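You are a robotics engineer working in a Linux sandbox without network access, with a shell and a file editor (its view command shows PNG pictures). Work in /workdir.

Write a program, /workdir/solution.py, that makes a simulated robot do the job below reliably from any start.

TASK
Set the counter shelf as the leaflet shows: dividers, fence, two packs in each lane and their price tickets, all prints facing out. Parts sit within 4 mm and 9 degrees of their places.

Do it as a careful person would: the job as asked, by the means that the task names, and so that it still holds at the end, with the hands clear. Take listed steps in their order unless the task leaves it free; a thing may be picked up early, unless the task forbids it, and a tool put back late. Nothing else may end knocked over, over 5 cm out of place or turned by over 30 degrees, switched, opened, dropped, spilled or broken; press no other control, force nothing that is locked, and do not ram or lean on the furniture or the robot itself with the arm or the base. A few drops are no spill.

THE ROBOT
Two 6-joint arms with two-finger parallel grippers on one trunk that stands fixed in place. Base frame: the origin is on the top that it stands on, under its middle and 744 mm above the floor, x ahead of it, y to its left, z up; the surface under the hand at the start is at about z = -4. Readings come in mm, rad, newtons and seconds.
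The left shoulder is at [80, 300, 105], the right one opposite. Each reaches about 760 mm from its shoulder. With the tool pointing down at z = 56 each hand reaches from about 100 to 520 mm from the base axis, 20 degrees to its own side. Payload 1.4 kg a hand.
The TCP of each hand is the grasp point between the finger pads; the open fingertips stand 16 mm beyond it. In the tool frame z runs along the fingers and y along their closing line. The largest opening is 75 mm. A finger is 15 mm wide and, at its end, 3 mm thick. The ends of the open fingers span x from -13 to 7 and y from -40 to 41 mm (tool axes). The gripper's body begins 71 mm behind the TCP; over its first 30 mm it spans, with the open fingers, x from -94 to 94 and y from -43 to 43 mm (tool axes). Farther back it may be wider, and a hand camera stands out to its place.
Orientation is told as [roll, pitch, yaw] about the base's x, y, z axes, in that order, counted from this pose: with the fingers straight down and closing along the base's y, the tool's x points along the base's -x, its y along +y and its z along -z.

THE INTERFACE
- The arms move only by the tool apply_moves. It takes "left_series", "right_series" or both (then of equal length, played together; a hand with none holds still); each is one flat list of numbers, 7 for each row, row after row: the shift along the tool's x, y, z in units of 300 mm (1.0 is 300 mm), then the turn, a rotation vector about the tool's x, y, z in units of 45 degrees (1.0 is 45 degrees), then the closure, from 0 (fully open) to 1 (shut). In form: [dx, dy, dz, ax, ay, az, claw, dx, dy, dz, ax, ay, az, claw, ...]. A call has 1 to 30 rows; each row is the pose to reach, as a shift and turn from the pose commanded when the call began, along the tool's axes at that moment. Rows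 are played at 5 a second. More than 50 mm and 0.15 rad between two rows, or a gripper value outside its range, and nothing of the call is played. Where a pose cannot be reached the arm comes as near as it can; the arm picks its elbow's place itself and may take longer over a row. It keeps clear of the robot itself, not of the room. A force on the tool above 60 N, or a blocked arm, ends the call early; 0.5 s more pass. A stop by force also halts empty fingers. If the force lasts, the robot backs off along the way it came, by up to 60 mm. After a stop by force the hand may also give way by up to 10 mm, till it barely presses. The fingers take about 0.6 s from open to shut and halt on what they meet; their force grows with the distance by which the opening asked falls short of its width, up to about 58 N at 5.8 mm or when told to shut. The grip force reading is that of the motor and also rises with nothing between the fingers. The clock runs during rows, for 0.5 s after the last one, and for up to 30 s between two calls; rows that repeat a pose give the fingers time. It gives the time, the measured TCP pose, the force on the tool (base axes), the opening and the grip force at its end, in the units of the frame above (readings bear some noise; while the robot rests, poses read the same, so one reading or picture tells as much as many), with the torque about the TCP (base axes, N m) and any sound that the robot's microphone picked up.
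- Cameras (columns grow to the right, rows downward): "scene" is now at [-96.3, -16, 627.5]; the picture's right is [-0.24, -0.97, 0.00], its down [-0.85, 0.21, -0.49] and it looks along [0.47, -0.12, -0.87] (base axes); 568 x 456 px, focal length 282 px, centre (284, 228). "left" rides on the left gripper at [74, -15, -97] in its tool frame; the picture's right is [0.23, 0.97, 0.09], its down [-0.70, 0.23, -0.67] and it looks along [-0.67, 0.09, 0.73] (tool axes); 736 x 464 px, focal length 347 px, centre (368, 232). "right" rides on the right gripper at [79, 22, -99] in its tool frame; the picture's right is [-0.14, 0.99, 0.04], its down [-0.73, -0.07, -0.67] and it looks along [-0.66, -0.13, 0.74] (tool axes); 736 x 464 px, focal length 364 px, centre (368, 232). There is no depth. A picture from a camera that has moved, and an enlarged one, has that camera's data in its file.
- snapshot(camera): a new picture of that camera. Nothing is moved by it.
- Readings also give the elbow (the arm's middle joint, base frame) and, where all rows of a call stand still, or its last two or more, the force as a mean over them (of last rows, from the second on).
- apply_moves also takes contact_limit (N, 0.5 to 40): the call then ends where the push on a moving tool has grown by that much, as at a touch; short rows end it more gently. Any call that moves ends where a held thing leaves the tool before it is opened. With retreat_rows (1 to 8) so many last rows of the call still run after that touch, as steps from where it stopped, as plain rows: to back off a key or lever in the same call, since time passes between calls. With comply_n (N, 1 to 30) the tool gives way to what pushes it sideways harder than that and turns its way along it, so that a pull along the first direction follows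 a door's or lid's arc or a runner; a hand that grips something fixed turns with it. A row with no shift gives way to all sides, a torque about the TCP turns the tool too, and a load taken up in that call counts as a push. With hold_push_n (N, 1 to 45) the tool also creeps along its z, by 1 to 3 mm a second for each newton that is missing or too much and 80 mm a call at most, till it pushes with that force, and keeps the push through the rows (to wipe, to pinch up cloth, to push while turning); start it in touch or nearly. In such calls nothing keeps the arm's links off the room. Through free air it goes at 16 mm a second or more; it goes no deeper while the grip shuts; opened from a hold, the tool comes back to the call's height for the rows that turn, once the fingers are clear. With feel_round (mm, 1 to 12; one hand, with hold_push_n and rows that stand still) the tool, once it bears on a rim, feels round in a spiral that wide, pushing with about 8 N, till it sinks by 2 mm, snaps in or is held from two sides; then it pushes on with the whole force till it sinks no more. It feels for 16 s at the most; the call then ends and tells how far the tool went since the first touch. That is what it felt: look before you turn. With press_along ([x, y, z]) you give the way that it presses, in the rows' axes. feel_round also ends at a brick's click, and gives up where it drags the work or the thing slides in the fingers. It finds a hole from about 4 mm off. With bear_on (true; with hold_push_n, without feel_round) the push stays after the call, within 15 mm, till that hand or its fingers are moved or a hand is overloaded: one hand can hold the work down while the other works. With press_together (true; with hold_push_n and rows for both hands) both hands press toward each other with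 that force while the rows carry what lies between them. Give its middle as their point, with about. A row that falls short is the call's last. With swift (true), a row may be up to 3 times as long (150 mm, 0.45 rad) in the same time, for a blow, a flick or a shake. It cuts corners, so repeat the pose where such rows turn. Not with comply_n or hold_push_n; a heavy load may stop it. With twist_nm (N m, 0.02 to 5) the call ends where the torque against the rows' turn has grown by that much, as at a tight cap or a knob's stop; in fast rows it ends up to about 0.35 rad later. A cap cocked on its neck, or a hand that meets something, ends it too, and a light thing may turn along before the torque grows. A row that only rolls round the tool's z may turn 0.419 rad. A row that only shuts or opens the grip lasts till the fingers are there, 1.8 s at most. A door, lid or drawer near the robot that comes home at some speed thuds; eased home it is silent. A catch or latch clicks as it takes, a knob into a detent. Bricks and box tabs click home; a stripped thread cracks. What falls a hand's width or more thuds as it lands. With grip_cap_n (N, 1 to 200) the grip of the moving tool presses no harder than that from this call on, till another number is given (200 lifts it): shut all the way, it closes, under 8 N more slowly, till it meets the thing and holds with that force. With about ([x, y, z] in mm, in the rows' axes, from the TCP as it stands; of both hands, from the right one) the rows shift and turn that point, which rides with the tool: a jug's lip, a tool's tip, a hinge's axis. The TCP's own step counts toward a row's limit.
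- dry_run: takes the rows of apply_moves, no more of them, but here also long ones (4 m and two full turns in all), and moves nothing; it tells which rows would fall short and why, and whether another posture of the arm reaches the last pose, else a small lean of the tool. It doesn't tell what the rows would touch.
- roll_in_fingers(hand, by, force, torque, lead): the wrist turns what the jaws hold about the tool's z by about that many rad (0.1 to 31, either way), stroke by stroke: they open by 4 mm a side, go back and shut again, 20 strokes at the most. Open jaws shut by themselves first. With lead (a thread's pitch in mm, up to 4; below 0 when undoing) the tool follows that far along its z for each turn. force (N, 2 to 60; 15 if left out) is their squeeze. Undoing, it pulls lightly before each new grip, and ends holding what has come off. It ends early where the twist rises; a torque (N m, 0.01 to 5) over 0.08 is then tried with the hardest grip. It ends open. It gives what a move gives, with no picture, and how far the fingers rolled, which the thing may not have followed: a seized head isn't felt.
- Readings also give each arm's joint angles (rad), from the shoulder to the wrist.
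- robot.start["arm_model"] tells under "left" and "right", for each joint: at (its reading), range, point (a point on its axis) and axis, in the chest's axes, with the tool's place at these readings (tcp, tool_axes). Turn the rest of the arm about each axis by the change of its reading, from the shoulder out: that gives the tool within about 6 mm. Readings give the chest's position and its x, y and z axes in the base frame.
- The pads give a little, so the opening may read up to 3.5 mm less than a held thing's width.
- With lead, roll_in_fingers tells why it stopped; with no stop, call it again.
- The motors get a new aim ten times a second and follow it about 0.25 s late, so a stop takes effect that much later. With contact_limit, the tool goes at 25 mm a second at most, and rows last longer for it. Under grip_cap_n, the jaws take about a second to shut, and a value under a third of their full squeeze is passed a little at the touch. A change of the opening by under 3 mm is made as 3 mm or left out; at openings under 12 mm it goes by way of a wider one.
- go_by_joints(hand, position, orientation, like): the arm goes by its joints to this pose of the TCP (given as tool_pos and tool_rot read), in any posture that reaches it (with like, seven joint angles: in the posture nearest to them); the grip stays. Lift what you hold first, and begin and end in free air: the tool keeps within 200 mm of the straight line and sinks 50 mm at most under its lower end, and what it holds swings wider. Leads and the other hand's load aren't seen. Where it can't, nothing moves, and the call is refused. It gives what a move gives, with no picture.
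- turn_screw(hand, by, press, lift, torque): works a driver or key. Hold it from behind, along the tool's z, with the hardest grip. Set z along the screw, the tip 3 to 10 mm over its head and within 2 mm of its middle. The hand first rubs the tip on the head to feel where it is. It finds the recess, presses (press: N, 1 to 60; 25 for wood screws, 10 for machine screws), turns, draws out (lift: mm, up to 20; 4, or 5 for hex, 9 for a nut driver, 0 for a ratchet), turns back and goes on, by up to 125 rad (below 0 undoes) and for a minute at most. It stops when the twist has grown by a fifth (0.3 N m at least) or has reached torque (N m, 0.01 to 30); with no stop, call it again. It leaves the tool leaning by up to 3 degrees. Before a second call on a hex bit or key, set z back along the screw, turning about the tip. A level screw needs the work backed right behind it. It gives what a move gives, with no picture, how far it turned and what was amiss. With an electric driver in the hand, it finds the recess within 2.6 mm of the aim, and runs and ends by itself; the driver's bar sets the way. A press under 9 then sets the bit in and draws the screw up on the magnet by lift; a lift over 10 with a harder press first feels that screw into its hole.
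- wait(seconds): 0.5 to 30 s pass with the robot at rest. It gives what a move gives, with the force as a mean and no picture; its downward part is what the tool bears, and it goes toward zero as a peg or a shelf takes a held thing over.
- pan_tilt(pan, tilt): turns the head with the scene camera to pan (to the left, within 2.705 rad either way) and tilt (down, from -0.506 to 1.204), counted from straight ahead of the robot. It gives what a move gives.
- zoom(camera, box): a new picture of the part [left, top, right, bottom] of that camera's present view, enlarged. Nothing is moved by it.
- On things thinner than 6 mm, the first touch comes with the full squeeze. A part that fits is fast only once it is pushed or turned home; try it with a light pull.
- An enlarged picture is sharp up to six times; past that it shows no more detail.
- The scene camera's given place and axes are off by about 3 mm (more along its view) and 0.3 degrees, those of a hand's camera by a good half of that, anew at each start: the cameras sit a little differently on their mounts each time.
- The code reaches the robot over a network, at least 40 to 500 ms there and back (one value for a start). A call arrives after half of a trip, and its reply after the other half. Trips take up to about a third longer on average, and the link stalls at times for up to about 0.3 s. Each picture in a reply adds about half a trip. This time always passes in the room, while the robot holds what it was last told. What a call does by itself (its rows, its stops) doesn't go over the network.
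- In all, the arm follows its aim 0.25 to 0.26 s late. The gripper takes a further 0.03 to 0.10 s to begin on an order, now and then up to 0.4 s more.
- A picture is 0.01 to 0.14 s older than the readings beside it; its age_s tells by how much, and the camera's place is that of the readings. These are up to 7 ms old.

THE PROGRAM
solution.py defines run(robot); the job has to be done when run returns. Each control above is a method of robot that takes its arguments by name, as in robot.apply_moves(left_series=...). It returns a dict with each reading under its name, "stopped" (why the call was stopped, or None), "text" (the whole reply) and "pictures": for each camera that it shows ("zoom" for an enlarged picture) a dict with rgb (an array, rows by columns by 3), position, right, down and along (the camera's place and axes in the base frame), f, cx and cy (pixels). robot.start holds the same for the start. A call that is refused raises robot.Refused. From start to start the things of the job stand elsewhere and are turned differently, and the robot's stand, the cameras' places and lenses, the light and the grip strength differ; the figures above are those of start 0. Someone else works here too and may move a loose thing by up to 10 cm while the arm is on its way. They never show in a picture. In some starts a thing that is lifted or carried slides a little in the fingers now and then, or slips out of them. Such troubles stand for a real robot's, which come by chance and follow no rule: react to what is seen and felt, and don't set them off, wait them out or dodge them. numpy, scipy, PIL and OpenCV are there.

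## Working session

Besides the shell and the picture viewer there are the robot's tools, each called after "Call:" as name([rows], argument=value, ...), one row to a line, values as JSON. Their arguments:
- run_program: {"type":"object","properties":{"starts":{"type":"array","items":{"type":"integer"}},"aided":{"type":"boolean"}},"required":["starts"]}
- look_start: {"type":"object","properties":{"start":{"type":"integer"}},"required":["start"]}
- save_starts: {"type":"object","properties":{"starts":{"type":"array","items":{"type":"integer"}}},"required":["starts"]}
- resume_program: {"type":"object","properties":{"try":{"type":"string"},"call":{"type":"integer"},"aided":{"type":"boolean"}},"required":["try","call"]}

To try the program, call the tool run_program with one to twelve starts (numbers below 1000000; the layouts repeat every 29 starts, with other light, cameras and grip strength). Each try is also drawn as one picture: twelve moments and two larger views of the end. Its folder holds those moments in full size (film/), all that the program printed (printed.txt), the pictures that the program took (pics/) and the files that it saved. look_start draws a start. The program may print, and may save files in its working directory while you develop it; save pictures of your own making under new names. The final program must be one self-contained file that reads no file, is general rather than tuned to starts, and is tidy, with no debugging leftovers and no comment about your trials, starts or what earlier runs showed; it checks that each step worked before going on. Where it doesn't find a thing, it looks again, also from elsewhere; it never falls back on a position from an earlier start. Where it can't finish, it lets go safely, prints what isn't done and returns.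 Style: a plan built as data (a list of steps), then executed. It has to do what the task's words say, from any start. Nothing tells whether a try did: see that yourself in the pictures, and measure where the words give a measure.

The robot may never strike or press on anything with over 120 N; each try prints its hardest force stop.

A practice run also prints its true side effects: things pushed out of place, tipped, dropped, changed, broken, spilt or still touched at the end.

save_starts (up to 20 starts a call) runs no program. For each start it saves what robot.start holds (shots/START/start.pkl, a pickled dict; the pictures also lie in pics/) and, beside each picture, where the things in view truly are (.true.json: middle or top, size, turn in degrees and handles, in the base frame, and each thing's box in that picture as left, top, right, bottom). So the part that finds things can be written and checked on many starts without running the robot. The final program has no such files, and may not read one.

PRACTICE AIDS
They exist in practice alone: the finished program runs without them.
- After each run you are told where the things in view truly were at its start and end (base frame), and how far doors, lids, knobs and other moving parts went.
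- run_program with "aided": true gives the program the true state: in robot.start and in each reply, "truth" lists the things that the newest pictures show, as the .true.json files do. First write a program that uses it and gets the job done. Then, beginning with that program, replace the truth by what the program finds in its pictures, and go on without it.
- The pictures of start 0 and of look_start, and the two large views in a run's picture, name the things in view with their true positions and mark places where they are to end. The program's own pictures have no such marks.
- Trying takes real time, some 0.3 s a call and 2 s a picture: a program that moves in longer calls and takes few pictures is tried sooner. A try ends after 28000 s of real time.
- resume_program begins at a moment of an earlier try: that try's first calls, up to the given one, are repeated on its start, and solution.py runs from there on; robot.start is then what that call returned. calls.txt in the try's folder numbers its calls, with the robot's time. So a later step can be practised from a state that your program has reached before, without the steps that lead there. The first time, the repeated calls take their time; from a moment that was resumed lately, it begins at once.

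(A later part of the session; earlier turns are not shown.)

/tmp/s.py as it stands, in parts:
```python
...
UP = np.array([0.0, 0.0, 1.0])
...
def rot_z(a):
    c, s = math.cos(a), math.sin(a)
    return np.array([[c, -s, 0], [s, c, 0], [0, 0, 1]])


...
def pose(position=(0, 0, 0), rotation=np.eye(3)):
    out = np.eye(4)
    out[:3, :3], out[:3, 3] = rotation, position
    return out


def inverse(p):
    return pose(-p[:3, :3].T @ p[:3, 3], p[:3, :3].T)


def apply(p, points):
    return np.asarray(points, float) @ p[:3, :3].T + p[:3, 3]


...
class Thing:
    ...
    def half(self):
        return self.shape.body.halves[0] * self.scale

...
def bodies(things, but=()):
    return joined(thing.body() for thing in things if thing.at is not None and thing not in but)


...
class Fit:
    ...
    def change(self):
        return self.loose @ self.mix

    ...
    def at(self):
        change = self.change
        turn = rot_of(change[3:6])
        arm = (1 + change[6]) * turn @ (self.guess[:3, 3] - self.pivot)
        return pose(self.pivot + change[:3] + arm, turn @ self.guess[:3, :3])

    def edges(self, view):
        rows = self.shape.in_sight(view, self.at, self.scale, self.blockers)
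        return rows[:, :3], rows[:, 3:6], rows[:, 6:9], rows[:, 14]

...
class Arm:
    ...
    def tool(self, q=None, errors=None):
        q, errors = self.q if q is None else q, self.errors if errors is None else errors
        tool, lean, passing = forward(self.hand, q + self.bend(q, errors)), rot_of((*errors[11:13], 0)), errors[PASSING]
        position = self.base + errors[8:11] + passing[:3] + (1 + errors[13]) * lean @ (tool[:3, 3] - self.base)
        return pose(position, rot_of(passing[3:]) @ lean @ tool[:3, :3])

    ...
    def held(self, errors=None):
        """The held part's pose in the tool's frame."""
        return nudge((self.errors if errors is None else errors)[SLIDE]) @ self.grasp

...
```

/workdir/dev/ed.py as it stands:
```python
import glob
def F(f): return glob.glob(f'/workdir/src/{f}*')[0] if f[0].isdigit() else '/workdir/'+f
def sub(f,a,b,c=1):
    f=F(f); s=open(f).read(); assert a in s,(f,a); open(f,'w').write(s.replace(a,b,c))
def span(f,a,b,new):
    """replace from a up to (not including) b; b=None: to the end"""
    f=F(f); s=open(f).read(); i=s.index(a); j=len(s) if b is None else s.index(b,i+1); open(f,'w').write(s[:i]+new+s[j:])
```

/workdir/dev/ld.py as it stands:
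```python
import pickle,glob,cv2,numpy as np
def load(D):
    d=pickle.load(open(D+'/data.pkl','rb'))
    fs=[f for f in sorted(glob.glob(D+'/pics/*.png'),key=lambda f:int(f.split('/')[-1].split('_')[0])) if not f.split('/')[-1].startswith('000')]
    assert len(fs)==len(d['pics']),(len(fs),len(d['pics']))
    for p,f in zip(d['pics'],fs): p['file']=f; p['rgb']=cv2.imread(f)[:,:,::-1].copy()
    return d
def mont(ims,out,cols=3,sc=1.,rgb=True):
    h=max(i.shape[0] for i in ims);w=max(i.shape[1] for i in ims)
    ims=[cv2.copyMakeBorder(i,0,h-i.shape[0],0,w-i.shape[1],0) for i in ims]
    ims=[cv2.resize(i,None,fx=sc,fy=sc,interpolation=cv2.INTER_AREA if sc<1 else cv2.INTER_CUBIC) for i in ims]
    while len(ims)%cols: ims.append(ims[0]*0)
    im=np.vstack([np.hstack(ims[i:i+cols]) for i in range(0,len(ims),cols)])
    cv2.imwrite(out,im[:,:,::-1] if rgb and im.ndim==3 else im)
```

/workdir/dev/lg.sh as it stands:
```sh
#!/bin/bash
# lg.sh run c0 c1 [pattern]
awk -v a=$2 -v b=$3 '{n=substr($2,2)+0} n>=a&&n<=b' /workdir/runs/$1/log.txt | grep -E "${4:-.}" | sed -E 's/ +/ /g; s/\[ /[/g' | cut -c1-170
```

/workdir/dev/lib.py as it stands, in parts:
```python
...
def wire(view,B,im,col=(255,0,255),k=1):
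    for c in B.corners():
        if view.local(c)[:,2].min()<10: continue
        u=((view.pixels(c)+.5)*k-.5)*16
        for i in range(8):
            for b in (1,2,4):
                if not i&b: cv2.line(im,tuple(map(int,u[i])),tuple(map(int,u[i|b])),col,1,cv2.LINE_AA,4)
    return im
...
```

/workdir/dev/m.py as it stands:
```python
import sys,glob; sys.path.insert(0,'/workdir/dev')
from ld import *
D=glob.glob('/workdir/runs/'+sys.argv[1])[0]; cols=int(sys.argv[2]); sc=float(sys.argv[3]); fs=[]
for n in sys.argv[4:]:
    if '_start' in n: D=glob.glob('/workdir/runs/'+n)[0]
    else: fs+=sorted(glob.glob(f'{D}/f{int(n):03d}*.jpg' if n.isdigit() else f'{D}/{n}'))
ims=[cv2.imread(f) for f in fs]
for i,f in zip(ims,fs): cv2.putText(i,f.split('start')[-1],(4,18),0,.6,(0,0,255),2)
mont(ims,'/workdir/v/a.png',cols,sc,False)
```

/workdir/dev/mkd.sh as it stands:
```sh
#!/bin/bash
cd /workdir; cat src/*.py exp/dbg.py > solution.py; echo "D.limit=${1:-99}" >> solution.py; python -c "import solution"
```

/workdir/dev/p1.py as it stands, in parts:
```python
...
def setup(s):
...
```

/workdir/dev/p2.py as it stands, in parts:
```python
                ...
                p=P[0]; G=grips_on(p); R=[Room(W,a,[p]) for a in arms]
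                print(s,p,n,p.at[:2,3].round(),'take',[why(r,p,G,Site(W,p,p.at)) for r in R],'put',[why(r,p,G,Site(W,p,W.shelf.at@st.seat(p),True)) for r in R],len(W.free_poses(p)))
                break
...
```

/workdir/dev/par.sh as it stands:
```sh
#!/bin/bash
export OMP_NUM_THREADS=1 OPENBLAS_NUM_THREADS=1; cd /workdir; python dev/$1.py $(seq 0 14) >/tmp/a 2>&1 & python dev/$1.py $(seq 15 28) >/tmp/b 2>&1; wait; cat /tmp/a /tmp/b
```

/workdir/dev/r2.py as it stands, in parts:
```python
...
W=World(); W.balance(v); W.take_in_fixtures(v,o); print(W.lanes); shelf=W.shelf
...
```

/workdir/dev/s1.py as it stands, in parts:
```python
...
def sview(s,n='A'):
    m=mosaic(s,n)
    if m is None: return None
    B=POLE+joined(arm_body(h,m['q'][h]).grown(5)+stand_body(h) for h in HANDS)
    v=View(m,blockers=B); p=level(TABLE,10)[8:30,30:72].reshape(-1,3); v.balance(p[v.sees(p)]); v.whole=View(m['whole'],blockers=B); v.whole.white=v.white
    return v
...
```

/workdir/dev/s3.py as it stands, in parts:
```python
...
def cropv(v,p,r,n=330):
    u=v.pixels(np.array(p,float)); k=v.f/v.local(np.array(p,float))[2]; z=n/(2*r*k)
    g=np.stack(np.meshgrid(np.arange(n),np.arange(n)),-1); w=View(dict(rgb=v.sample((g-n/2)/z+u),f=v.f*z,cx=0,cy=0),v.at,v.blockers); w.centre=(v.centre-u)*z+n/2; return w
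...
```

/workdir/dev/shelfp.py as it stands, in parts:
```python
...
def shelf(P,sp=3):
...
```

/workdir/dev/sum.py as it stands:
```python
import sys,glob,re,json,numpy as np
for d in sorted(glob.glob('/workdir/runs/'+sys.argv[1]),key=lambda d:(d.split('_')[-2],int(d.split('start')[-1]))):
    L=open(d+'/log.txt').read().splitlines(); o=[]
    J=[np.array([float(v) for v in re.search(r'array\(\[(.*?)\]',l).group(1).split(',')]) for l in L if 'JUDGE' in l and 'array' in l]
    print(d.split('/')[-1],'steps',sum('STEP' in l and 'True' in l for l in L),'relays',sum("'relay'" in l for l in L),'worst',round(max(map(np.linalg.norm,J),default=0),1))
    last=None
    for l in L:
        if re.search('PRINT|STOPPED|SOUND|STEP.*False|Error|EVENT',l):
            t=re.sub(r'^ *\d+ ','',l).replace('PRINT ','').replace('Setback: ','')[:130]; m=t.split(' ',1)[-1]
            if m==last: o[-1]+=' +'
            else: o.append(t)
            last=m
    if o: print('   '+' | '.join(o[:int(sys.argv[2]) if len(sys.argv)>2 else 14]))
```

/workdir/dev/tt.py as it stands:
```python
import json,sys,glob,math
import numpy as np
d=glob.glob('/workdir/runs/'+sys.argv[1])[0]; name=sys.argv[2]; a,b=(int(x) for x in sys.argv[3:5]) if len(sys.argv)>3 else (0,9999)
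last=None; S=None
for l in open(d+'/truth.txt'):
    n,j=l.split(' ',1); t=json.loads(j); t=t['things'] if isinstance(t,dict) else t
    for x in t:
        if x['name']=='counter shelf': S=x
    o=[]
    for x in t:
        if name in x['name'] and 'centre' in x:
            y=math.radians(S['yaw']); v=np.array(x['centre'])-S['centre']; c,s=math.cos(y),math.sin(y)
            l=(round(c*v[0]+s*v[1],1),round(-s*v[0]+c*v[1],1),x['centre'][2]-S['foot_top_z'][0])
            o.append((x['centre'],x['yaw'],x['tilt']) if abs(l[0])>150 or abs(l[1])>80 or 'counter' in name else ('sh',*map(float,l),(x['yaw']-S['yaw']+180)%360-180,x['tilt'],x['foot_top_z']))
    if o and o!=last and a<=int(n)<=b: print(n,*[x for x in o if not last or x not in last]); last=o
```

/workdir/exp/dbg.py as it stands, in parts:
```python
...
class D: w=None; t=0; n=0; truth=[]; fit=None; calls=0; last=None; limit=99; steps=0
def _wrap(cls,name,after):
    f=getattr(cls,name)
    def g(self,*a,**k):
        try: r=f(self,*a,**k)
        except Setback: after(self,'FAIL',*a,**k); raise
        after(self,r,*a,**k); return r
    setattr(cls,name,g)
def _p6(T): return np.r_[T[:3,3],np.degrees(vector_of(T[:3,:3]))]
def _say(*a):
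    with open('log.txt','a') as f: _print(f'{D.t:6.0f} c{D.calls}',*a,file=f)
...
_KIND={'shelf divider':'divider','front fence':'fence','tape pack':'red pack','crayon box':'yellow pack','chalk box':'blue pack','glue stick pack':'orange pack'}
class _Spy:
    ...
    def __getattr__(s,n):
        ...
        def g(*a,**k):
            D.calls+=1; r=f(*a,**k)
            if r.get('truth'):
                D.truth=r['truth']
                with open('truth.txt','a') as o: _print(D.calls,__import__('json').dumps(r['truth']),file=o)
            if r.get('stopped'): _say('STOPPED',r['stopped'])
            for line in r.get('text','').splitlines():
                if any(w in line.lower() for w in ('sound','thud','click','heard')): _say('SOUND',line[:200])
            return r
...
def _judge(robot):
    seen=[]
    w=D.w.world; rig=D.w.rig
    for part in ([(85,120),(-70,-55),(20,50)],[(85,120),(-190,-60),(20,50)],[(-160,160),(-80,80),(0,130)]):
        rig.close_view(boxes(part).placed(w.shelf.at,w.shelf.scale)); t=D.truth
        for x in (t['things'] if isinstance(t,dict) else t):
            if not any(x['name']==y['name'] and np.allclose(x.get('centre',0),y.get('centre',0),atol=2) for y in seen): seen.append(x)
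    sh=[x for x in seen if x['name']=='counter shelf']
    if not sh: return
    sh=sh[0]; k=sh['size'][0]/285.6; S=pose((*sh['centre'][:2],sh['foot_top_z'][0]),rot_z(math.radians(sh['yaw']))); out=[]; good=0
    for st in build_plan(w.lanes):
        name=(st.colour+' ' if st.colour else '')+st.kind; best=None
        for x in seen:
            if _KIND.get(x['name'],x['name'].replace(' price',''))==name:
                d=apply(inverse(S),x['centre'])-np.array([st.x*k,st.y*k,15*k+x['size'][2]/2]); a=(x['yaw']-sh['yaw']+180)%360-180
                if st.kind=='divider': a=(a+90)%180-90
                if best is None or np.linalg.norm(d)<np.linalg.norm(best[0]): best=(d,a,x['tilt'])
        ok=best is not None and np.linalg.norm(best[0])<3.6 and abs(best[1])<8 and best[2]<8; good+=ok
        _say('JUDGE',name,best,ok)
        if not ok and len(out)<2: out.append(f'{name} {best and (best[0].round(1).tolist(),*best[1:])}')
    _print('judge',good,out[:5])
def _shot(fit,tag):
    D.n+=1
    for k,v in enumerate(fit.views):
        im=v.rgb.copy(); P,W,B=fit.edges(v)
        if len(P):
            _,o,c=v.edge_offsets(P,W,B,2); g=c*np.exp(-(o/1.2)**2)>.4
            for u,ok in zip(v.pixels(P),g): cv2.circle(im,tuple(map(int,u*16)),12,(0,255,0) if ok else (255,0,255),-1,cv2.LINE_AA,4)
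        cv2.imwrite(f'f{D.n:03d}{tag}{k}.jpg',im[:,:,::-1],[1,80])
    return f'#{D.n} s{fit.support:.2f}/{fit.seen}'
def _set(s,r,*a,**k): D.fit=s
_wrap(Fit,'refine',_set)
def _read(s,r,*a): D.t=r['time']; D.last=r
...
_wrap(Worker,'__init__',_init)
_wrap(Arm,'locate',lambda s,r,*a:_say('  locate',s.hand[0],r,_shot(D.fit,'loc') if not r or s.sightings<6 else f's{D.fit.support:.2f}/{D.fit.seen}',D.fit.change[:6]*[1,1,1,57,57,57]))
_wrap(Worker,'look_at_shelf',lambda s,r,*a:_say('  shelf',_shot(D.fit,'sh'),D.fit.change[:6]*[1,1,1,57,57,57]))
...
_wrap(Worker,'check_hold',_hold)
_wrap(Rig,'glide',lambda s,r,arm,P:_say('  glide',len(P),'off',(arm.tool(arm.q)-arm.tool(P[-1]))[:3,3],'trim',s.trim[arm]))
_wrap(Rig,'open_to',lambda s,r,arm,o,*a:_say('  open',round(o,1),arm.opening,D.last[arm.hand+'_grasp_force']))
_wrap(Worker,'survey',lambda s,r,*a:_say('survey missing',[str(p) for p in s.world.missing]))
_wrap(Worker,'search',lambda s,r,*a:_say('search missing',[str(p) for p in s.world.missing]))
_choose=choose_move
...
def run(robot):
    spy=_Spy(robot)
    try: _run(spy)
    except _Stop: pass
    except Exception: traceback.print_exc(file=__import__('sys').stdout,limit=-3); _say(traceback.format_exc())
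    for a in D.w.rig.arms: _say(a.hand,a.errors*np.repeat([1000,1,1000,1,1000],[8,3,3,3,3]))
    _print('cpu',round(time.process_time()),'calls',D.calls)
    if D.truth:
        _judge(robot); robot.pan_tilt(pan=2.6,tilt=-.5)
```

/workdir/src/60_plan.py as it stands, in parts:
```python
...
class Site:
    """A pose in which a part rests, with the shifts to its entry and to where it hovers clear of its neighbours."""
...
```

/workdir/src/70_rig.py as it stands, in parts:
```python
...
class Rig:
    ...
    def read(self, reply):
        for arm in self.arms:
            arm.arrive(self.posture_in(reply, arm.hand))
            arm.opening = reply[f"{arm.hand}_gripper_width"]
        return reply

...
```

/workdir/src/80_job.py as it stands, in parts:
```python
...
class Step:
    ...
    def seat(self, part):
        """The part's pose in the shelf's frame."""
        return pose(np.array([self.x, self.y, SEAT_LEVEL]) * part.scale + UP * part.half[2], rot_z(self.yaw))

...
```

```bash
cd /workdir && PYTHONPATH=dev python - <<'EOF'
from ed import *
f='exp/dbg.py'
sub(f,"P,W,B=fit.edges(v)","P,W,B,_=fit.edges(v)")
sub(f,"if st.kind=='divider': a=","if st.kind in('divider','fence'): a=")
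sub(f,"    w=D.w.world; rig=D.w.rig\n","    w=D.w.world; rig=D.w.rig\n    if not w.lanes: return\n")
sub(f,"            if r.get('truth'):\n","""            with open('replies.pkl','ab') as o: pickle.dump((D.calls,n,k,{a:b for a,b in r.items() if a not in('pictures','truth')},{c:{a:b for a,b in p.items() if a!='rgb'} for c,p in r.get('pictures',{}).items()}),o)
            if r.get('truth'):\n""")
span(f,"_wrap(Arm,'locate'","_wrap(Rig,'glide'",'''def _err(part,at):
    """estimate minus truth, in the shelf's axes"""
    t=D.truth; t=t['things'] if isinstance(t,dict) else t; w=D.w.world
    for x in t:
        if x['name']=='counter shelf' and 'centre' in x: D.sh=x
    c=[x for x in t if 'centre' in x and _KIND.get(x['name'],x['name'].replace(' price',''))==str(part)]
    if not c or at is None or not hasattr(D,'sh'): return ''
    k=D.sh['size'][0]/285.6; S=pose((*D.sh['centre'][:2],D.sh['centre'][2]-64*k),rot_z(math.radians(D.sh['yaw'])))
    mine=(inverse(w.shelf.at)@at)[:3,3]*k/w.shelf.scale
    d,x=min(((mine-apply(inverse(S),x['centre']),x) for x in c),key=lambda e:np.linalg.norm(e[0]))
    return f"ERR {d} t{x['tilt']}"
_ch=lambda:D.fit.change[:6]*[1,1,1,57,57,57]
_wrap(Arm,'locate',lambda s,r,v,sc,noise:_say('  locate' if noise>1 else '  shelf',s.hand[0],r,_shot(D.fit,'loc') if not r or s.sightings<6 or noise<1 else f's{D.fit.support:.2f}/{D.fit.seen}',_ch()))
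_wrap(Arm,'watch_part',lambda s,r,v,b,h:_say('  part','hand' if h else 'scene',r,_shot(D.fit,'ho'),_ch()))
_wrap(Scout,'watch_shelf',lambda s,r,*a:(r=='FAIL' or D.fit.support<.65 or np.abs(D.fit.change[:2]).max()>.6) and _say('  watch',_shot(D.fit,'w'),D.fit.change[[0,1,5]]*[1,1,57]))
_wrap(Scout,'refit',lambda s,r,p,*a,**k:_say('  refit',p,r,_shot(D.fit,'re'),_ch(),f'front {p.front:.1f}',p.seat is not None and _p6(p.seat),_err(p,p.at)))
def _hold(s,r,*a,**k):
    m=s.move; T=m.arm.tool()@m.arm.held()
    _say('  hold',m.part.kind,_p6(m.arm.held()@m.grip.tool),'foot',_p6(inverse(m.target.at@pose(-UP*m.part.half[2]))@T@pose(-UP*m.part.half[2])),_err(m.part,T),'F',D.last[m.arm.hand+'_force'])
_wrap(Worker,'check_hold',_hold)
''')
s=open(F(f)).read().replace("_wrap(Worker,'survey'","_wrap(Scout,'survey'").replace("_wrap(Worker,'search'","_wrap(Scout,'search'").replace("a.errors*np.repeat([1000,1,1000,1,1000],[8,3,3,3,3])","a.errors[:20]*np.repeat([1000,1,1000,1,1000],[8,3,3,3,3])")
s=s.replace("def _set(s,r,*a,**k): D.fit=s\n_wrap(Fit,'refine',_set)","def _set(s,r,*a,**k): D.fit=s\n_wrap(Fit,'refine',_set); _wrap(Fit,'search',_set)")
open(F(f),'w').write(s)
sub('dev/p2.py',"Site(W,p,W.shelf.at@st.seat(p),True)","Site(W,p,W.shelf.at@st.seat(p))")
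EOF
dev/par.sh p2; dev/mkd.sh
```

```text
0 yellow pack 0 [ -18. -232.] take ['[ 22  60  54  -8 -24][3 0 0 0 1]', '[22 60 57 20 -1][3 0 0 3 0]'] put ['ok13', 'ok47'] 282
0 yellow ticket 0 [ 154. -315.] take ['[ 25   6 -11  22 -19][3 0 0 0 0]', '[25 -7  8 39 -8][3 0 0 0 1]'] put ['ok15', 'ok25'] 280
[0:1 21s] [1:3 21s] [2:3 22s] [3:4 23s] 4 fence 0 [206.  80.] take ['ok3', '[12  7 -1 21 24][3 3 0 0 0]'] put ['ok12', 'ok7'] 148
[4:4 23s] [5:6 23s] [6:4 21s] [7:3 22s] [8:5 23s] [9:1 16s] [10:2 19s] 11 fence 0 [ 219. -279.] take ['[27 13 -3 44 24][3 0 0 0 0]', '[27  5 -3 14 24][3 0 0 0 0]'] put ['[17  2 21 47 24][3 0 0 1 0]', 'ok21'] 148
[11:4 26s] [12:4 24s] [13:3 21s] [14:4 24s] [15:4 16s] [16:3 19s] [17:4 19s] [18:5 23s] [19:2 20s] [20:2 17s] [21:5 23s] [22:8 28s] [23:4 21s] [24:2 15s] [25:6 26s] [26:4 20s] [27:2 16s] [28:3 22s] 
```

```bash
cd /workdir && cat > dev/p3.py <<'EOF'
from p1 import *
ims=[]
for s,kind,col in [(0,'ticket','yellow'),(0,'pack','yellow'),(4,'fence',None),(11,'fence',None)]:
    W,arms=setup(s); v=sview(s,'A')
    p=min((p for p in W.parts if (p.kind,p.colour)==(kind,col)),key=lambda p:p.at[0,3])
    w=cropv(v,p.at[:3,3],170,480); im=w.rgb.copy()
    wire(w,W.clutter,im,(0,255,255)); wire(w,bodies(W.parts),im)
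    ims.append(im)
mont(ims,'v/a.png',2)
EOF
python dev/p3.py; dev/lg.sh 025_start0 0 9999 "MOVE|PRINT" | tail -22
```

```text
 958 c498 MOVE orange pack ('left', 'shelf', 1.3, [299.0, 119.0], [208.0, -154.0], 'z', [0.0, 0.21, -0.98], 'y', [-1.0, -0.0, -0.0])
 1056 c545 MOVE yellow pack ('right', 'shelf', 4.0, [-17.0, -232.0], [335.0, -163.0], 'z', [-0.0, -0.21, -0.98], 'y', [-1.0, -0.0, -0.0])
 1180 c599 MOVE red ticket ('right', 'relay', 7.1, [178.0, -401.0], [256.0, 0.0], 'z', [0.0, 0.0, -1.0], 'y', [0.0, 1.0, 0.0])
 1230 c627 MOVE red ticket ('right', 'shelf', 0.2, [256.0, -0.0], [402.0, -110.0], 'z', [-0.21, -0.0, -0.98], 'y', [-0.0, -1.0, -0.0])
 1281 c657 MOVE yellow ticket None
 1281 c657 PRINT Setback: no way is found to bring the yellow ticket to its place.
 1281 c658 MOVE yellow ticket None
 1281 c658 PRINT Setback: no way is found to bring the yellow ticket to its place.
 1281 c659 MOVE yellow ticket None
 1281 c659 PRINT Setback: no way is found to bring the yellow ticket to its place.
 1281 c660 MOVE yellow ticket None
 1281 c660 PRINT Setback: no way is found to bring the yellow ticket to its place.
 1281 c661 MOVE blue ticket None
 1281 c661 PRINT Setback: no way is found to bring the blue ticket to its place.
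 1281 c662 MOVE blue ticket None
 1281 c662 PRINT Setback: no way is found to bring the blue ticket to its place.
 1281 c663 MOVE blue ticket None
 1281 c663 PRINT Setback: no way is found to bring the blue ticket to its place.
 1281 c664 MOVE blue ticket None
 1281 c664 PRINT Setback: no way is found to bring the blue ticket to its place.
 1281 c665 MOVE orange ticket ('right', 'relay', 9.1, [183.0, -326.0], [304.0, -464.0], 'z', [0.41, 0.0, -0.91], 'y', [-0.0, -1.0, -0.0])
 1337 c692 MOVE orange ticket ('right', 'shelf', 0.6, [304.0, -464.0], [210.0, -101.0], 'z', [0.0, 0.0, -1.0], 'y', [-0.0, -1.0, -0.0])
```

View /workdir/v/a.png

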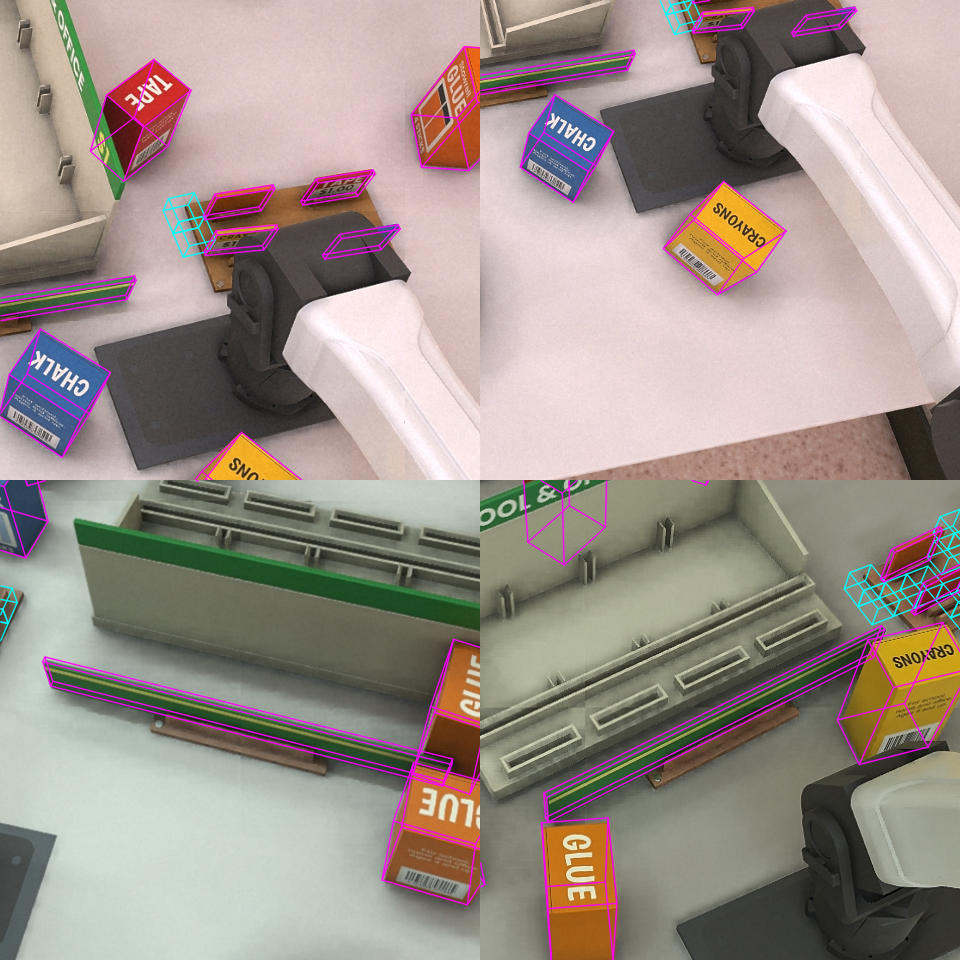

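Call:
run_program(starts=[2,3,5,10], aided=true)

```text
start 2: the program ran to its end; ended at 1556 s after 749 calls; force stops 0; side effects: none; picture: runs/026_start2/film.png
truly, at the start (base frame, mm): counter shelf middle [367.0, -149.0, 52.0], turned 103.0 degrees; shelf divider middle [238.0, 159.0, 19.0], turned -79.0 degrees; shelf divider middle [229.0, 131.0, 19.0], turned -72.0 degrees; shelf divider middle [239.0, 82.0, 19.0], turned -79.0 degrees; front fence middle [246.0, -138.0, 14.0], turned -79.0 degrees; tape pack middle [405.0, -384.0, 29.0], turned -163.0 degrees; tape pack middle [293.0, 209.0, 29.0], turned -30.0 degrees; red price ticket middle [296.0, -363.0, 14.0], turned -79.0 degrees; crayon box middle [488.0, -96.0, 36.0], turned -179.0 degrees; crayon box middle [332.0, 301.0, 36.0], turned -20.0 degrees; yellow price ticket middle [339.0, -347.0, 14.0], turned 101.0 degrees; chalk box middle [218.0, -375.0, 32.0], turned 5.0 degrees; chalk box middle [231.0, 280.0, 32.0], turned 151.0 degrees; blue price ticket middle [355.0, -425.0, 14.0], turned 100.0 degrees; glue stick pack middle [492.0, -179.0, 34.0], turned -136.0 degrees; glue stick pack middle [225.0, -500.0, 34.0], turned -133.0 degrees
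truly, at the end (base frame, mm): counter shelf middle [367.0, -149.0, 52.0], turned 103.0 degrees; front fence middle [393.0, -142.0, 23.0], turned 103.0 degrees; tape pack middle [349.0, -251.0, 44.0], turned 103.0 degrees; tape pack middle [388.0, -243.0, 44.0], turned 103.0 degrees; red price ticket middle [443.0, -230.0, 23.0], turned 103.0 degrees; crayon box middle [337.0, -190.0, 51.0], turned 103.0 degrees; crayon box middle [373.0, -181.0, 51.0], turned 103.0 degrees; yellow price ticket middle [428.0, -167.0, 23.0], turned 103.0 degrees; chalk box middle [320.0, -126.0, 47.0], turned 103.0 degrees; chalk box middle [358.0, -118.0, 47.0], turned 103.0 degrees; blue price ticket middle [413.0, -105.0, 23.0], turned 103.0 degrees; glue stick pack middle [305.0, -64.0, 49.0], turned 103.0 degrees; glue stick pack middle [344.0, -57.0, 49.0], turned 102.0 degrees; orange price ticket middle [399.0, -43.0, 23.0], turned 103.0 degrees
cpu 79 calls 745
judge 14 ['divider ([128.4, 0.9, 1.4], 0.0, 0)', 'divider ([64.4, 0.9, 1.4], 0.0, 0)']

start 3: the program ran to its end; ended at 1498 s after 860 calls; force stops 0; side effects: none; picture: runs/026_start3/film.png
truly, at the start (base frame, mm): counter shelf middle [290.0, -272.0, 58.0], turned -99.0 degrees; shelf divider middle [223.0, -5.0, 22.0], turned -93.0 degrees; shelf divider middle [221.0, -46.0, 22.0], turned -93.0 degrees; shelf divider middle [216.0, -76.0, 22.0], turned -96.0 degrees; front fence middle [174.0, -299.0, 15.0], turned -93.0 degrees; tape pack middle [439.0, -139.0, 32.0], turned 68.0 degrees; tape pack middle [203.0, 47.0, 32.0], turned -157.0 degrees; red price ticket middle [175.0, -609.0, 15.0], turned -101.0 degrees; crayon box middle [412.0, -364.0, 40.0], turned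 -149.0 degrees; crayon box middle [85.0, -577.0, 40.0], turned 87.0 degrees; yellow price ticket middle [196.0, -608.0, 15.0], turned -103.0 degrees; chalk box middle [355.0, -541.0, 36.0], turned -159.0 degrees; chalk box middle [368.0, -46.0, 36.0], turned 149.0 degrees; blue price ticket middle [218.0, -520.0, 15.0], turned -93.0 degrees; glue stick pack middle [245.0, -676.0, 38.0], turned 44.0 degrees; glue stick pack middle [35.0, -489.0, 38.0], turned 102.0 degrees
truly, at the end (base frame, mm): counter shelf middle [290.0, -272.0, 58.0], turned -99.0 degrees; shelf divider middle [303.0, -346.0, 32.0], turned -99.0 degrees; shelf divider middle [324.0, -206.0, 32.0], turned -99.0 degrees; shelf divider middle [314.0, -276.0, 32.0], turned -99.0 degrees; front fence middle [261.0, -268.0, 26.0], turned 81.0 degrees; tape pack middle [306.0, -167.0, 49.0], turned -99.0 degrees; tape pack middle [347.0, -173.0, 49.0], turned -100.0 degrees; red price ticket middle [246.0, -158.0, 26.0], turned -99.0 degrees; crayon box middle [295.0, -238.0, 57.0], turned -99.0 degrees; crayon box middle [339.0, -244.0, 57.0], turned -99.0 degrees; yellow price ticket middle [235.0, -227.0, 26.0], turned -99.0 degrees; chalk box middle [285.0, -307.0, 53.0], turned -99.0 degrees; chalk box middle [329.0, -314.0, 53.0], turned -99.0 degrees; blue price ticket middle [224.0, -298.0, 26.0], turned -99.0 degrees; glue stick pack middle [274.0, -377.0, 55.0], turned -99.0 degrees; glue stick pack middle [318.0, -383.0, 55.0], turned -99.0 degrees
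cpu 91 calls 856
judge 14 ['red pack ([-0.6, -4.4, 0.9], -1.0, 0)', 'orange ticket None']

start 5: the program ran to its end; ended at 1350 s after 796 calls; force stops 0; side effects: none; picture: runs/026_start5/film.png
truly, at the start (base frame, mm): counter shelf middle [372.0, 165.0, 58.0], turned -89.0 degrees; shelf divider middle [286.0, 426.0, 23.0], turned -95.0 degrees; shelf divider middle [252.0, 388.0, 23.0], turned -89.0 degrees; shelf divider middle [257.0, 352.0, 23.0], turned -82.0 degrees; front fence middle [225.0, 125.0, 17.0], turned -93.0 degrees; tape pack middle [329.0, -282.0, 33.0], turned 137.0 degrees; tape pack middle [107.0, -5.0, 33.0], turned -57.0 degrees; red price ticket middle [268.0, -98.0, 17.0], turned -93.0 degrees; crayon box middle [169.0, 406.0, 41.0], turned 61.0 degrees; crayon box middle [515.0, -240.0, 41.0], turned -140.0 degrees; yellow price ticket middle [254.0, -186.0, 17.0], turned -87.0 degrees; chalk box middle [173.0, 229.0, 37.0], turned -3.0 degrees; chalk box middle [491.0, 68.0, 37.0], turned -170.0 degrees; blue price ticket middle [232.0, -93.0, 17.0], turned -100.0 degrees; glue stick pack middle [403.0, 512.0, 39.0], turned -1.0 degrees; glue stick pack middle [482.0, -161.0, 39.0], turned 156.0 degrees
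truly, at the end (base frame, mm): counter shelf middle [357.0, 106.0, 58.0], turned -89.0 degrees; shelf divider middle [377.0, 174.0, 33.0], turned -89.0 degrees; shelf divider middle [380.0, 39.0, 33.0], turned -89.0 degrees; shelf divider middle [379.0, 107.0, 33.0], turned -89.0 degrees; front fence middle [328.0, 105.0, 27.0], turned -89.0 degrees; tape pack middle [397.0, 207.0, 49.0], turned -90.0 degrees; tape pack middle [356.0, 206.0, 49.0], turned -88.0 degrees; red price ticket middle [297.0, 205.0, 27.0], turned -89.0 degrees; crayon box middle [398.0, 141.0, 57.0], turned -89.0 degrees; crayon box middle [358.0, 140.0, 57.0], turned -89.0 degrees; yellow price ticket middle [298.0, 139.0, 27.0], turned -89.0 degrees; chalk box middle [360.0, 73.0, 53.0], turned -89.0 degrees; chalk box middle [400.0, 74.0, 53.0], turned -89.0 degrees; blue price ticket middle [300.0, 71.0, 27.0], turned -89.0 degrees; glue stick pack middle [402.0, 7.0, 55.0], turned -89.0 degrees; glue stick pack middle [358.0, 6.0, 55.0], turned -89.0 degrees
cpu 80 calls 792
judge 15 ['orange ticket None']

start 10: the program ran to its end; ended at 1382 s after 700 calls; force stops 0; side effects: none; picture: runs/026_start10/film.png
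truly, at the start (base frame, mm): counter shelf middle [374.0, -24.0, 52.0], turned -64.0 degrees; shelf divider middle [217.0, 176.0, 18.0], turned -90.0 degrees; shelf divider middle [219.0, 149.0, 18.0], turned -84.0 degrees; shelf divider middle [226.0, 123.0, 18.0], turned -78.0 degrees; front fence middle [239.0, -97.0, 12.0], turned -78.0 degrees; tape pack middle [425.0, 272.0, 28.0], turned 118.0 degrees; tape pack middle [416.0, 178.0, 28.0], turned -104.0 degrees; red price ticket middle [338.0, -302.0, 12.0], turned -78.0 degrees; crayon box middle [510.0, -359.0, 35.0], turned -37.0 degrees; yellow price ticket middle [355.0, -376.0, 12.0], turned 102.0 degrees; chalk box middle [324.0, 264.0, 32.0], turned -108.0 degrees; chalk box middle [601.0, -307.0, 32.0], turned -145.0 degrees; blue price ticket middle [306.0, -310.0, 12.0], turned 109.0 degrees; glue stick pack middle [401.0, -264.0, 33.0], turned 157.0 degrees; glue stick pack middle [153.0, 242.0, 33.0], turned 151.0 degrees; orange price ticket middle [325.0, -387.0, 12.0], turned -64.0 degrees
truly, at the end (base frame, mm): counter shelf middle [375.0, -23.0, 52.0], turned -64.0 degrees; shelf divider middle [424.0, -72.0, 28.0], turned -63.0 degrees; shelf divider middle [395.0, -14.0, 28.0], turned -64.0 degrees; shelf divider middle [366.0, 44.0, 28.0], turned -64.0 degrees; front fence middle [351.0, -36.0, 22.0], turned -64.0 degrees; tape pack middle [334.0, 64.0, 43.0], turned -64.0 degrees; tape pack middle [369.0, 83.0, 43.0], turned -63.0 degrees; red price ticket middle [282.0, 40.0, 22.0], turned -64.0 degrees; crayon box middle [398.0, 23.0, 51.0], turned -64.0 degrees; crayon box middle [361.0, 5.0, 51.0], turned -64.0 degrees; yellow price ticket middle [310.0, -19.0, 22.0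], turned -64.0 degrees; chalk box middle [427.0, -34.0, 47.0], turned -64.0 degrees; chalk box middle [390.0, -54.0, 47.0], turned -64.0 degrees; blue price ticket middle [339.0, -77.0, 22.0], turned -64.0 degrees; glue stick pack middle [456.0, -92.0, 49.0], turned -64.0 degrees; glue stick pack middle [418.0, -110.0, 49.0], turned -64.0 degrees
cpu 71 calls 696
judge 15 ['orange ticket None']
```

```bash
cd /workdir && python dev/sum.py '026*'; for s in 2 3 5 10; do echo == $s; grep JUDGE runs/026_start$s/log.txt | sed -E 's/.*JUDGE //; s/ +/ /g; s/\(array\(//; s/\)//g; s/ True//' | tr '\n' ';' | cut -c1-900; echo; done; grep -n "MOVE red pack" runs/026_start3/log.txt | cut -c1-150
```

```text
026_start2 steps 16 relays 5 worst 128.4
   c745 The shelf is set as the leaflet shows.
026_start3 steps 16 relays 5 worst 4.5
   c356 STOPPED stopped in row 2 (right hand): the held thing left the tool; the commanded pose is now the measured one | c356 the right arm stopped: stopped in row 2 (right hand): the held thing left the tool; the commanded pose is now the measured on | c356 The orange pack has slipped out of the fingers. | c856 The shelf is set as the leaflet shows.
026_start5 steps 16 relays 4 worst 2.1
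   c50 the shelf has been moved. | c282 the blue pack faces the other way. | c792 The shelf is set as the leaflet shows.
026_start10 steps 16 relays 2 worst 2.6
   c696 The shelf is set as the leaflet shows.
== 2
divider [128.4, 0.9, 1.4], 0.0, 0 False;divider [64.4, 0.9, 1.4], 0.0, 0 False;divider [0.3, 0.9, 1.4], 0.0, 0;fence [1. , 0. , 0.9], 0.0, 0;red pack [ 0.7, -0.5, 1.4], 0.0, 0;blue pack [ 1. , -0.4, 0.4], 0.0, 0;orange pack [0.7, 0.3, 0.4], 0.0, 0;yellow pack [-1.2, -2.5, 0.9], 0.0, 0;red pack [-0.2, 0.2, 1.4], 0.0, 0;blue pack [0.2, 1.3, 0.4], 0.0, 0;orange pack [-1.3, 1.2, 0.4], -1.0, 0;yellow pack [-0.5, 0.9, 0.9], 0.0, 0;red ticket [ 0.1, -0.2, 0.9], 0.0, 0;yellow ticket [0.8, 0.3, 0.9], 0.0, 0;blue ticket [0.5, 0.9, 0.9], 0.0, 0;orange ticket [0. , 0.6, 0.9], 0.0, 0;

== 3
divider [0.2, 1. , 0.4], 0.0, 0;divider [0.2, 2.1, 0.4], 0.0, 0;divider [0.3, 2.2, 0.4], 0.0, 0;fence [0.6, 0.5, 0.9], 0.0, 0;red pack [-0.6, -4.4, 0.9], -1.0, 0 False;blue pack [ 0. , -0.1, 0.9], 0.0, 0;orange pack [-0.8, -0.2, 0.4], 0.0, 0;yellow pack [ 0. , -1.2, 0.4], 0.0, 0;red pack [-0.1, -1.1, 0.9], 0.0, 0;blue pack [-0. , 0. , 0.9], 0.0, 0;orange pack [0.1, 0.1, 0.4], 0.0, 0;yellow pack [ 1. , -0.9, 0.4], 0.0, 0;red ticket [0.4, 0.2, 0.9], 0.0, 0;yellow ticket [-0.5, 0.1, 0.9], 0.0, 0;blue ticket [0.6, 0.3, 0.9], 0.0, 0;orange ticket None False;

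== 5
divider [-0.5, 0.1, 0.7], 0.0, 0;divider [-0.6, 0.9, 0.7], 0.0, 0;divider [0.2, 0.7, 0.7], 0.0, 0;fence [ 0.5, -0.8, 0.2], 0.0, 0;red pack [ 0.4, -1.2, 0.7], -1.0, 0;blue pack [-0.8, -0.5, 0.7], 0.0, 0;orange pack [-0.9, 0.3, 0.7], 0.0, 0;yellow pack [-0.7, -1.3, 0.7], 0.0, 0;red pack [0.7, 0.3, 0.7], 1.0, 0;blue pack [-0.5, 1.9, 0.7], 0.0, 0;orange pack [-0.7, -1.2, 0.7], 0.0, 0;yellow pack [-0.4, 1.1, 0.7], 0.0, 0;red ticket [0.7, 0.1, 0.2], 0.0, 0;yellow ticket [-0.5, -0.1, 0.2], 0.0, 0;blue ticket [0.4, 0.8, 0.2], 0.0, 0;orange ticket None False;

== 10
divider [1.1, 0.8, 1.6], 0.0, 0;divider [0.7, 1.4, 1.6], 0.0, 0;divider [0.3, 2. , 1.6], 1.0, 0;fence [1.2, 0.2, 1.1], 0.0, 0;red pack [-0. , -0.7, 1.1], 1.0, 0;blue pack [0.1, 0.2, 1.6], 0.0, 0;orange pack [-0.3, 0.8, 1.6], 0.0, 0;yellow pack [ 1.4, -0.9, 1.6], 0.0, 0;red pack [1.7, 0.8, 1.1], 0.0, 0;blue pack [ 1.8, -0.6, 1.6], 0.0, 0;orange pack [-0.8, 0. , 1.6], 0.0, 0;yellow pack [ 1.3, -0.8, 1.6], 0.0, 0;red ticket [0.5, 0.7, 1.1], 0.0, 0;yellow ticket [0.5, 0. , 1.1], 0.0, 0;blue ticket [0.1, 0.7, 1.1], 0.0, 0;orange ticket None False;

209:   338 c211 MOVE red pack ('left', 'shelf', 2.2, [204.0, 47.0], [350.0, -172.0], 'z', [0.0, 0.59, -0.81], 'y', [-1.0, -0.0, -0.0])
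215:   370 c229 MOVE red pack ('left', 'shelf', 2.2, [204.0, 47.0], [350.0, -172.0], 'z', [0.0, 0.59, -0.81], 'y', [-1.0, -0.0, -0.0])
482:   800 c477 MOVE red pack ('right', 'relay', 3.8, [437.0, -138.0], [336.0, -48.0], 'z', [0.0, 0.0, -1.0], 'y', [0.0, 1.0, 0.0])
512:   862 c507 MOVE red pack ('right', 'shelf', 0.5, [336.0, -47.0], [307.0, -165.0], 'z', [0.0, 0.21, -0.98], 'y', [-1.0, -0.0, -0.0])
```

```bash
cd /workdir && dev/lg.sh 026_start3 243 275 | cut -c1-175; dev/lg.sh 026_start3 345 400 "MOVE|glide|open|STOP|survey|search"; python dev/tt.py 026_start3 glue 340 400
```

```text
 397 c244 locate l True s0.70/489 [-1.2 1.4 -1.1 0.2 -0. -0.6]
 397 c244 shelf l True #104 s0.67/73 [-0.3 -0. -0.5 0. 0. -0. ]
 397 c244 part hand True #105 s0.78/122 [1. -0. -0.3 -0.3 -1. 0.1]
 397 c244 part scene True #106 s0.77/43 [-0.4 1.1 -0.2 -0. -0. 0. ]
 397 c244 hold pack [-0.1 0.1 0.4 0.1 -0.7 -0.1] foot [-17.4 -16.3 84.2 3.7 -4.6 0.1] ERR [0.4 1.6 0.2] t6 F [-2.7, 10.2, -6.1]
 402 c245 glide 11 off [-0.4 -0.4 0. ] trim [-0.1 0.1 1.2]
 402 c247 locate l True s0.62/455 [-0.1 -0.6 1.8 0. -0. 0.2]
 402 c247 shelf l True #107 s0.64/80 [0.3 -0.4 0.9 -0.1 -0. 0. ]
 402 c247 part hand True #108 s0.80/122 [0. 0. 0.1 -0. -0. 0. ]
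 402 c247 part scene True #109 s0.86/49 [-0.6 0.2 -0.3 -0. -0.1 0. ]
 402 c247 hold pack [-0.2 0.1 0.3 0.1 -0.8 -0.2] foot [0.2 -0.7 52.7 3.9 -4.6 -0.1] ERR [0.2 3.4 0. ] t6 F [2.9, -7.0, 2.7]
 407 c248 glide 7 off [-0.2 -0.4 9.1] trim [0. 0.2 1.2]
 410 c249 glide 4 off [-0.9 0.4 5.4] trim [0. 0.2 1.2]
 410 c251 locate l True s0.65/448 [-1.1 -0.5 -0. 0. -0. 0.1]
 410 c251 shelf l True #110 s0.73/79 [-0.2 -0.3 -0.4 -0. 0. -0. ]
 410 c251 part hand True #111 s0.82/122 [0.1 -0. -0. -0. 0.1 0. ]
 410 c251 part scene True #112 s0.85/48 [-0.3 0.1 -0.1 -0. -0. 0. ]
 410 c251 hold pack [-0.3 0.1 0.4 0.1 -0.7 -0.2] foot [-0.3 -0.1 59.8 3.9 -4.8 0.1] ERR [-0.2 2.9 -0.7] t6 F [-2.1, 5.0, -2.2]
 414 c252 glide 5 off [-0.2 0.8 -0.9] trim [0.3 0.1 0.5]
 414 c254 locate l True s0.64/428 [-0.7 0.3 0.2 -0.1 -0.2 -0.2]
 414 c254 shelf l True #113 s0.69/75 [0. -0.1 -0.1 -0. -0. 0. ]
 414 c254 part hand True #114 s0.79/122 [0.1 0. 0. -0. -0. 0. ]
 414 c254 part scene True #115 s0.86/51 [-0.5 -0. -0.2 -0. -0. 0. ]
 414 c254 hold pack [-0.2 0.2 0.4 0.1 -0.8 -0.2] foot [-1.2 -0.6 53. 3.5 -4. -0. ] ERR [-0.6 2.7 -0.5] t5 F [-0.5, 4.0, -2.1]
 419 c255 glide 6 off [-0.5 -0.4 -2.7] trim [0.3 -0.1 0.6]
 422 c256 glide 5 off [0.1 0.4 -2.3] trim [0.3 -0.1 0.6]
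 426 c257 glide 4 off [-0.1 1. -4.7] trim [0.3 -0.1 0.6]
 429 c258 glide 3 off [-0.2 -0.6 -1.8] trim [0.3 -0.1 0.6]
 432 c259 glide 4 off [-0.4 1. -0.3] trim [0.3 -0.1 0.6]
 432 c261 locate l True s0.63/420 [-1. -0.5 -0.7 0.4 0. -0.2]
 432 c261 shelf l True #116 s0.85/71 [-0.1 -0.3 -0.5 -0. -0. 0. ]
 432 c261 part hand True #117 s0.50/122 [-0.5 0.3 1.2 0.1 0.8 0. ]
 432 c261 part scene True #118 s0.81/79 [-0.8 0.1 -0.3 0. -0.1 0. ]
 432 c261 hold pack [-0.3 0.2 -0.7 0.1 -0.1 -0.3] foot [-1.5 -2. 3.5 0.2 -1.1 0.1] ERR [0.3 2.5 -1. ] t0 F [-1.5, 2.0, -0.5]
 436 c262 glide 3 off [-0.1 -0.5 -2.5] trim [0.3 -0.1 0.6]
 439 c263 glide 2 off [-1.5 -0.1 -0.4] trim [0.3 -0.1 0.6]
 442 c264 glide 2 off [-0.3 0.4 -3.4] trim [0.3 -0.1 0.6]
 442 c266 locate l True s0.65/433 [1.5 0.8 0.2 0.1 -0.1 0.6]
 442 c266 shelf l True #119 s0.80/73 [-0.5 0.5 -0.3 -0. 0. -0. ]
 442 c266 part hand True #120 s0.59/122 [-0.1 0.3 1.1 0.2 0.6 -0.1]
 442 c266 part scene True #121 s0.83/60 [-0.6 -0.1 -0.2 -0. -0.1 0. ]
 442 c266 hold pack [-0.6 0.3 -1.7 0. 0.5 -0.2] foot [-0.1 -0.9 -0.6 0.1 -0.7 -0.5] ERR [0.2 2.4 -1.1] t0 F [0.9, -3.2, -0.1]
 444 c267 open 60.7 61.0 0.0
 449 c268 glide 12 off [0.8 0. 1.7] trim [0.3 -0.1 0.3]
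 449 c270 locate l True s0.62/595 [-2. -0.8 0.9 -0.2 -0.4 -0.3]
 449 c270 shelf l True #122 s0.68/118 [0. -0.7 0.3 -0.1 0. 0. ]
 449 c270 refit red pack True #123 s0.67/217 [-1.1 -0.5 0.4 0. -0.1 -0.1] front 11.9 [-104.3 42.4 55.3 0.1 0.1 -0.6] ERR [0.2 2.5 -1.1] t0
 449 c270 STEP pack red True
 449 c272 MOVE blue pack ('right', 'relay', 3.5, [368.0, -46.0], [144.0, 48.0], 'z', [0.0, 0.0, -1.0], 'y', [0.0, 1.0, 0.0])
 596 c346 open 70.7 71.1 0.1
 600 c348 glide 5 off [1.7 1.9 -1.4] trim [2.5 0.1 0.3]
 604 c350 glide 7 off [2. -1. 0.4] trim [1.6 -1. 0.7]
 607 c352 open 0 53.1 11.3
 611 c353 glide 6 off [-0.1 -0.6 0.6] trim [0.5 -0.7 1.2]
 612 c356 STOPPED stopped in row 2 (right hand): the held thing left the tool; the commanded pose is now the measured one
340 ([245.0, -676.0, 38.0], 44.0, 0) ([35.0, -489.0, 38.0], 102.0, 0)
343
352 ([35.0, -490.0, 39.0], 102.0, 1)
353 ([35.0, -491.0, 57.0], 102.0, 1)
354 ([37.0, -490.0, 49.0], 102.0, 3)
355 ([41.0, -489.0, 38.0], 102.0, 0)
359 ([245.0, -676.0, 38.0], 44.0, 0)
```

```bash
cd /workdir && python dev/m.py 026_start3 2 1 119 120 121 123; python dev/tt.py 026_start3 tape 255 600 | head -30
```

```text
255 ([439.0, -139.0, 32.0], 68.0, 0) ('sh', -107.5, 39.7, 98.0, -1.0, 4, [48.0, 133.0])
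256 ('sh', -107.5, 39.7, 89.0, -1.0, 4, [38.0, 123.0])
257 ('sh', -107.5, 39.7, 76.0, -1.0, 2, [26.0, 109.0])
258 ('sh', -105.9, 42.0, 69.0, -1.0, 1, [20.0, 102.0])
259 ('sh', -108.7, 40.5, 61.0, 0.0, 0, [12.0, 93.0])
262 ('sh', -105.9, 42.0, 57.0, 0.0, 0, [8.0, 90.0])
263 ('sh', -106.9, 41.8, 60.0, -1.0, 0, [11.0, 93.0])
264 ('sh', -106.9, 41.8, 57.0, -1.0, 0, [8.0, 90.0])
267 ('sh', -106.7, 40.8, 57.0, -1.0, 0, [8.0, 89.0])
487 ([440.0, -139.0, 32.0], 68.0, 1)
488 ([440.0, -139.0, 48.0], 68.0, 1)
489 ([439.0, -139.0, 55.0], 68.0, 1)
491 ([338.0, -50.0, 56.0], 1.0, 0)
494 ([336.0, -47.0, 52.0], 0.0, 1)
497 ([335.0, -47.0, 42.0], 0.0, 1)
498 ([335.0, -48.0, 33.0], 0.0, 1)
499 ([335.0, -47.0, 32.0], 0.0, 0)
501 ([336.0, -47.0, 33.0], 0.0, 0)
502 ([336.0, -47.0, 32.0], 0.0, 0)
517 ([337.0, -47.0, 51.0], 0.0, 0)
518 ([335.0, -49.0, 53.0], 0.0, 0)
520 ('sh', -127.3, -21.2, 125.0, 0.0, 1, [76.0, 159.0])
523 ('sh', -106.1, -1.6, 112.0, 0.0, 1, [63.0, 145.0])
526 ('sh', -105.1, -1.5, 101.0, 0.0, 0, [53.0, 134.0])
527 ('sh', -105.1, -1.5, 90.0, 0.0, 0, [42.0, 123.0])
528 ('sh', -105.1, -1.5, 80.0, 0.0, 0, [32.0, 113.0])
529 ('sh', -105.1, -1.5, 70.0, 0.0, 0, [21.0, 102.0])
530 ('sh', -106.2, -0.6, 59.0, 0.0, 0, [11.0, 92.0])
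535 ('sh', -106.2, -0.6, 57.0, 0.0, 0, [8.0, 89.0])
```

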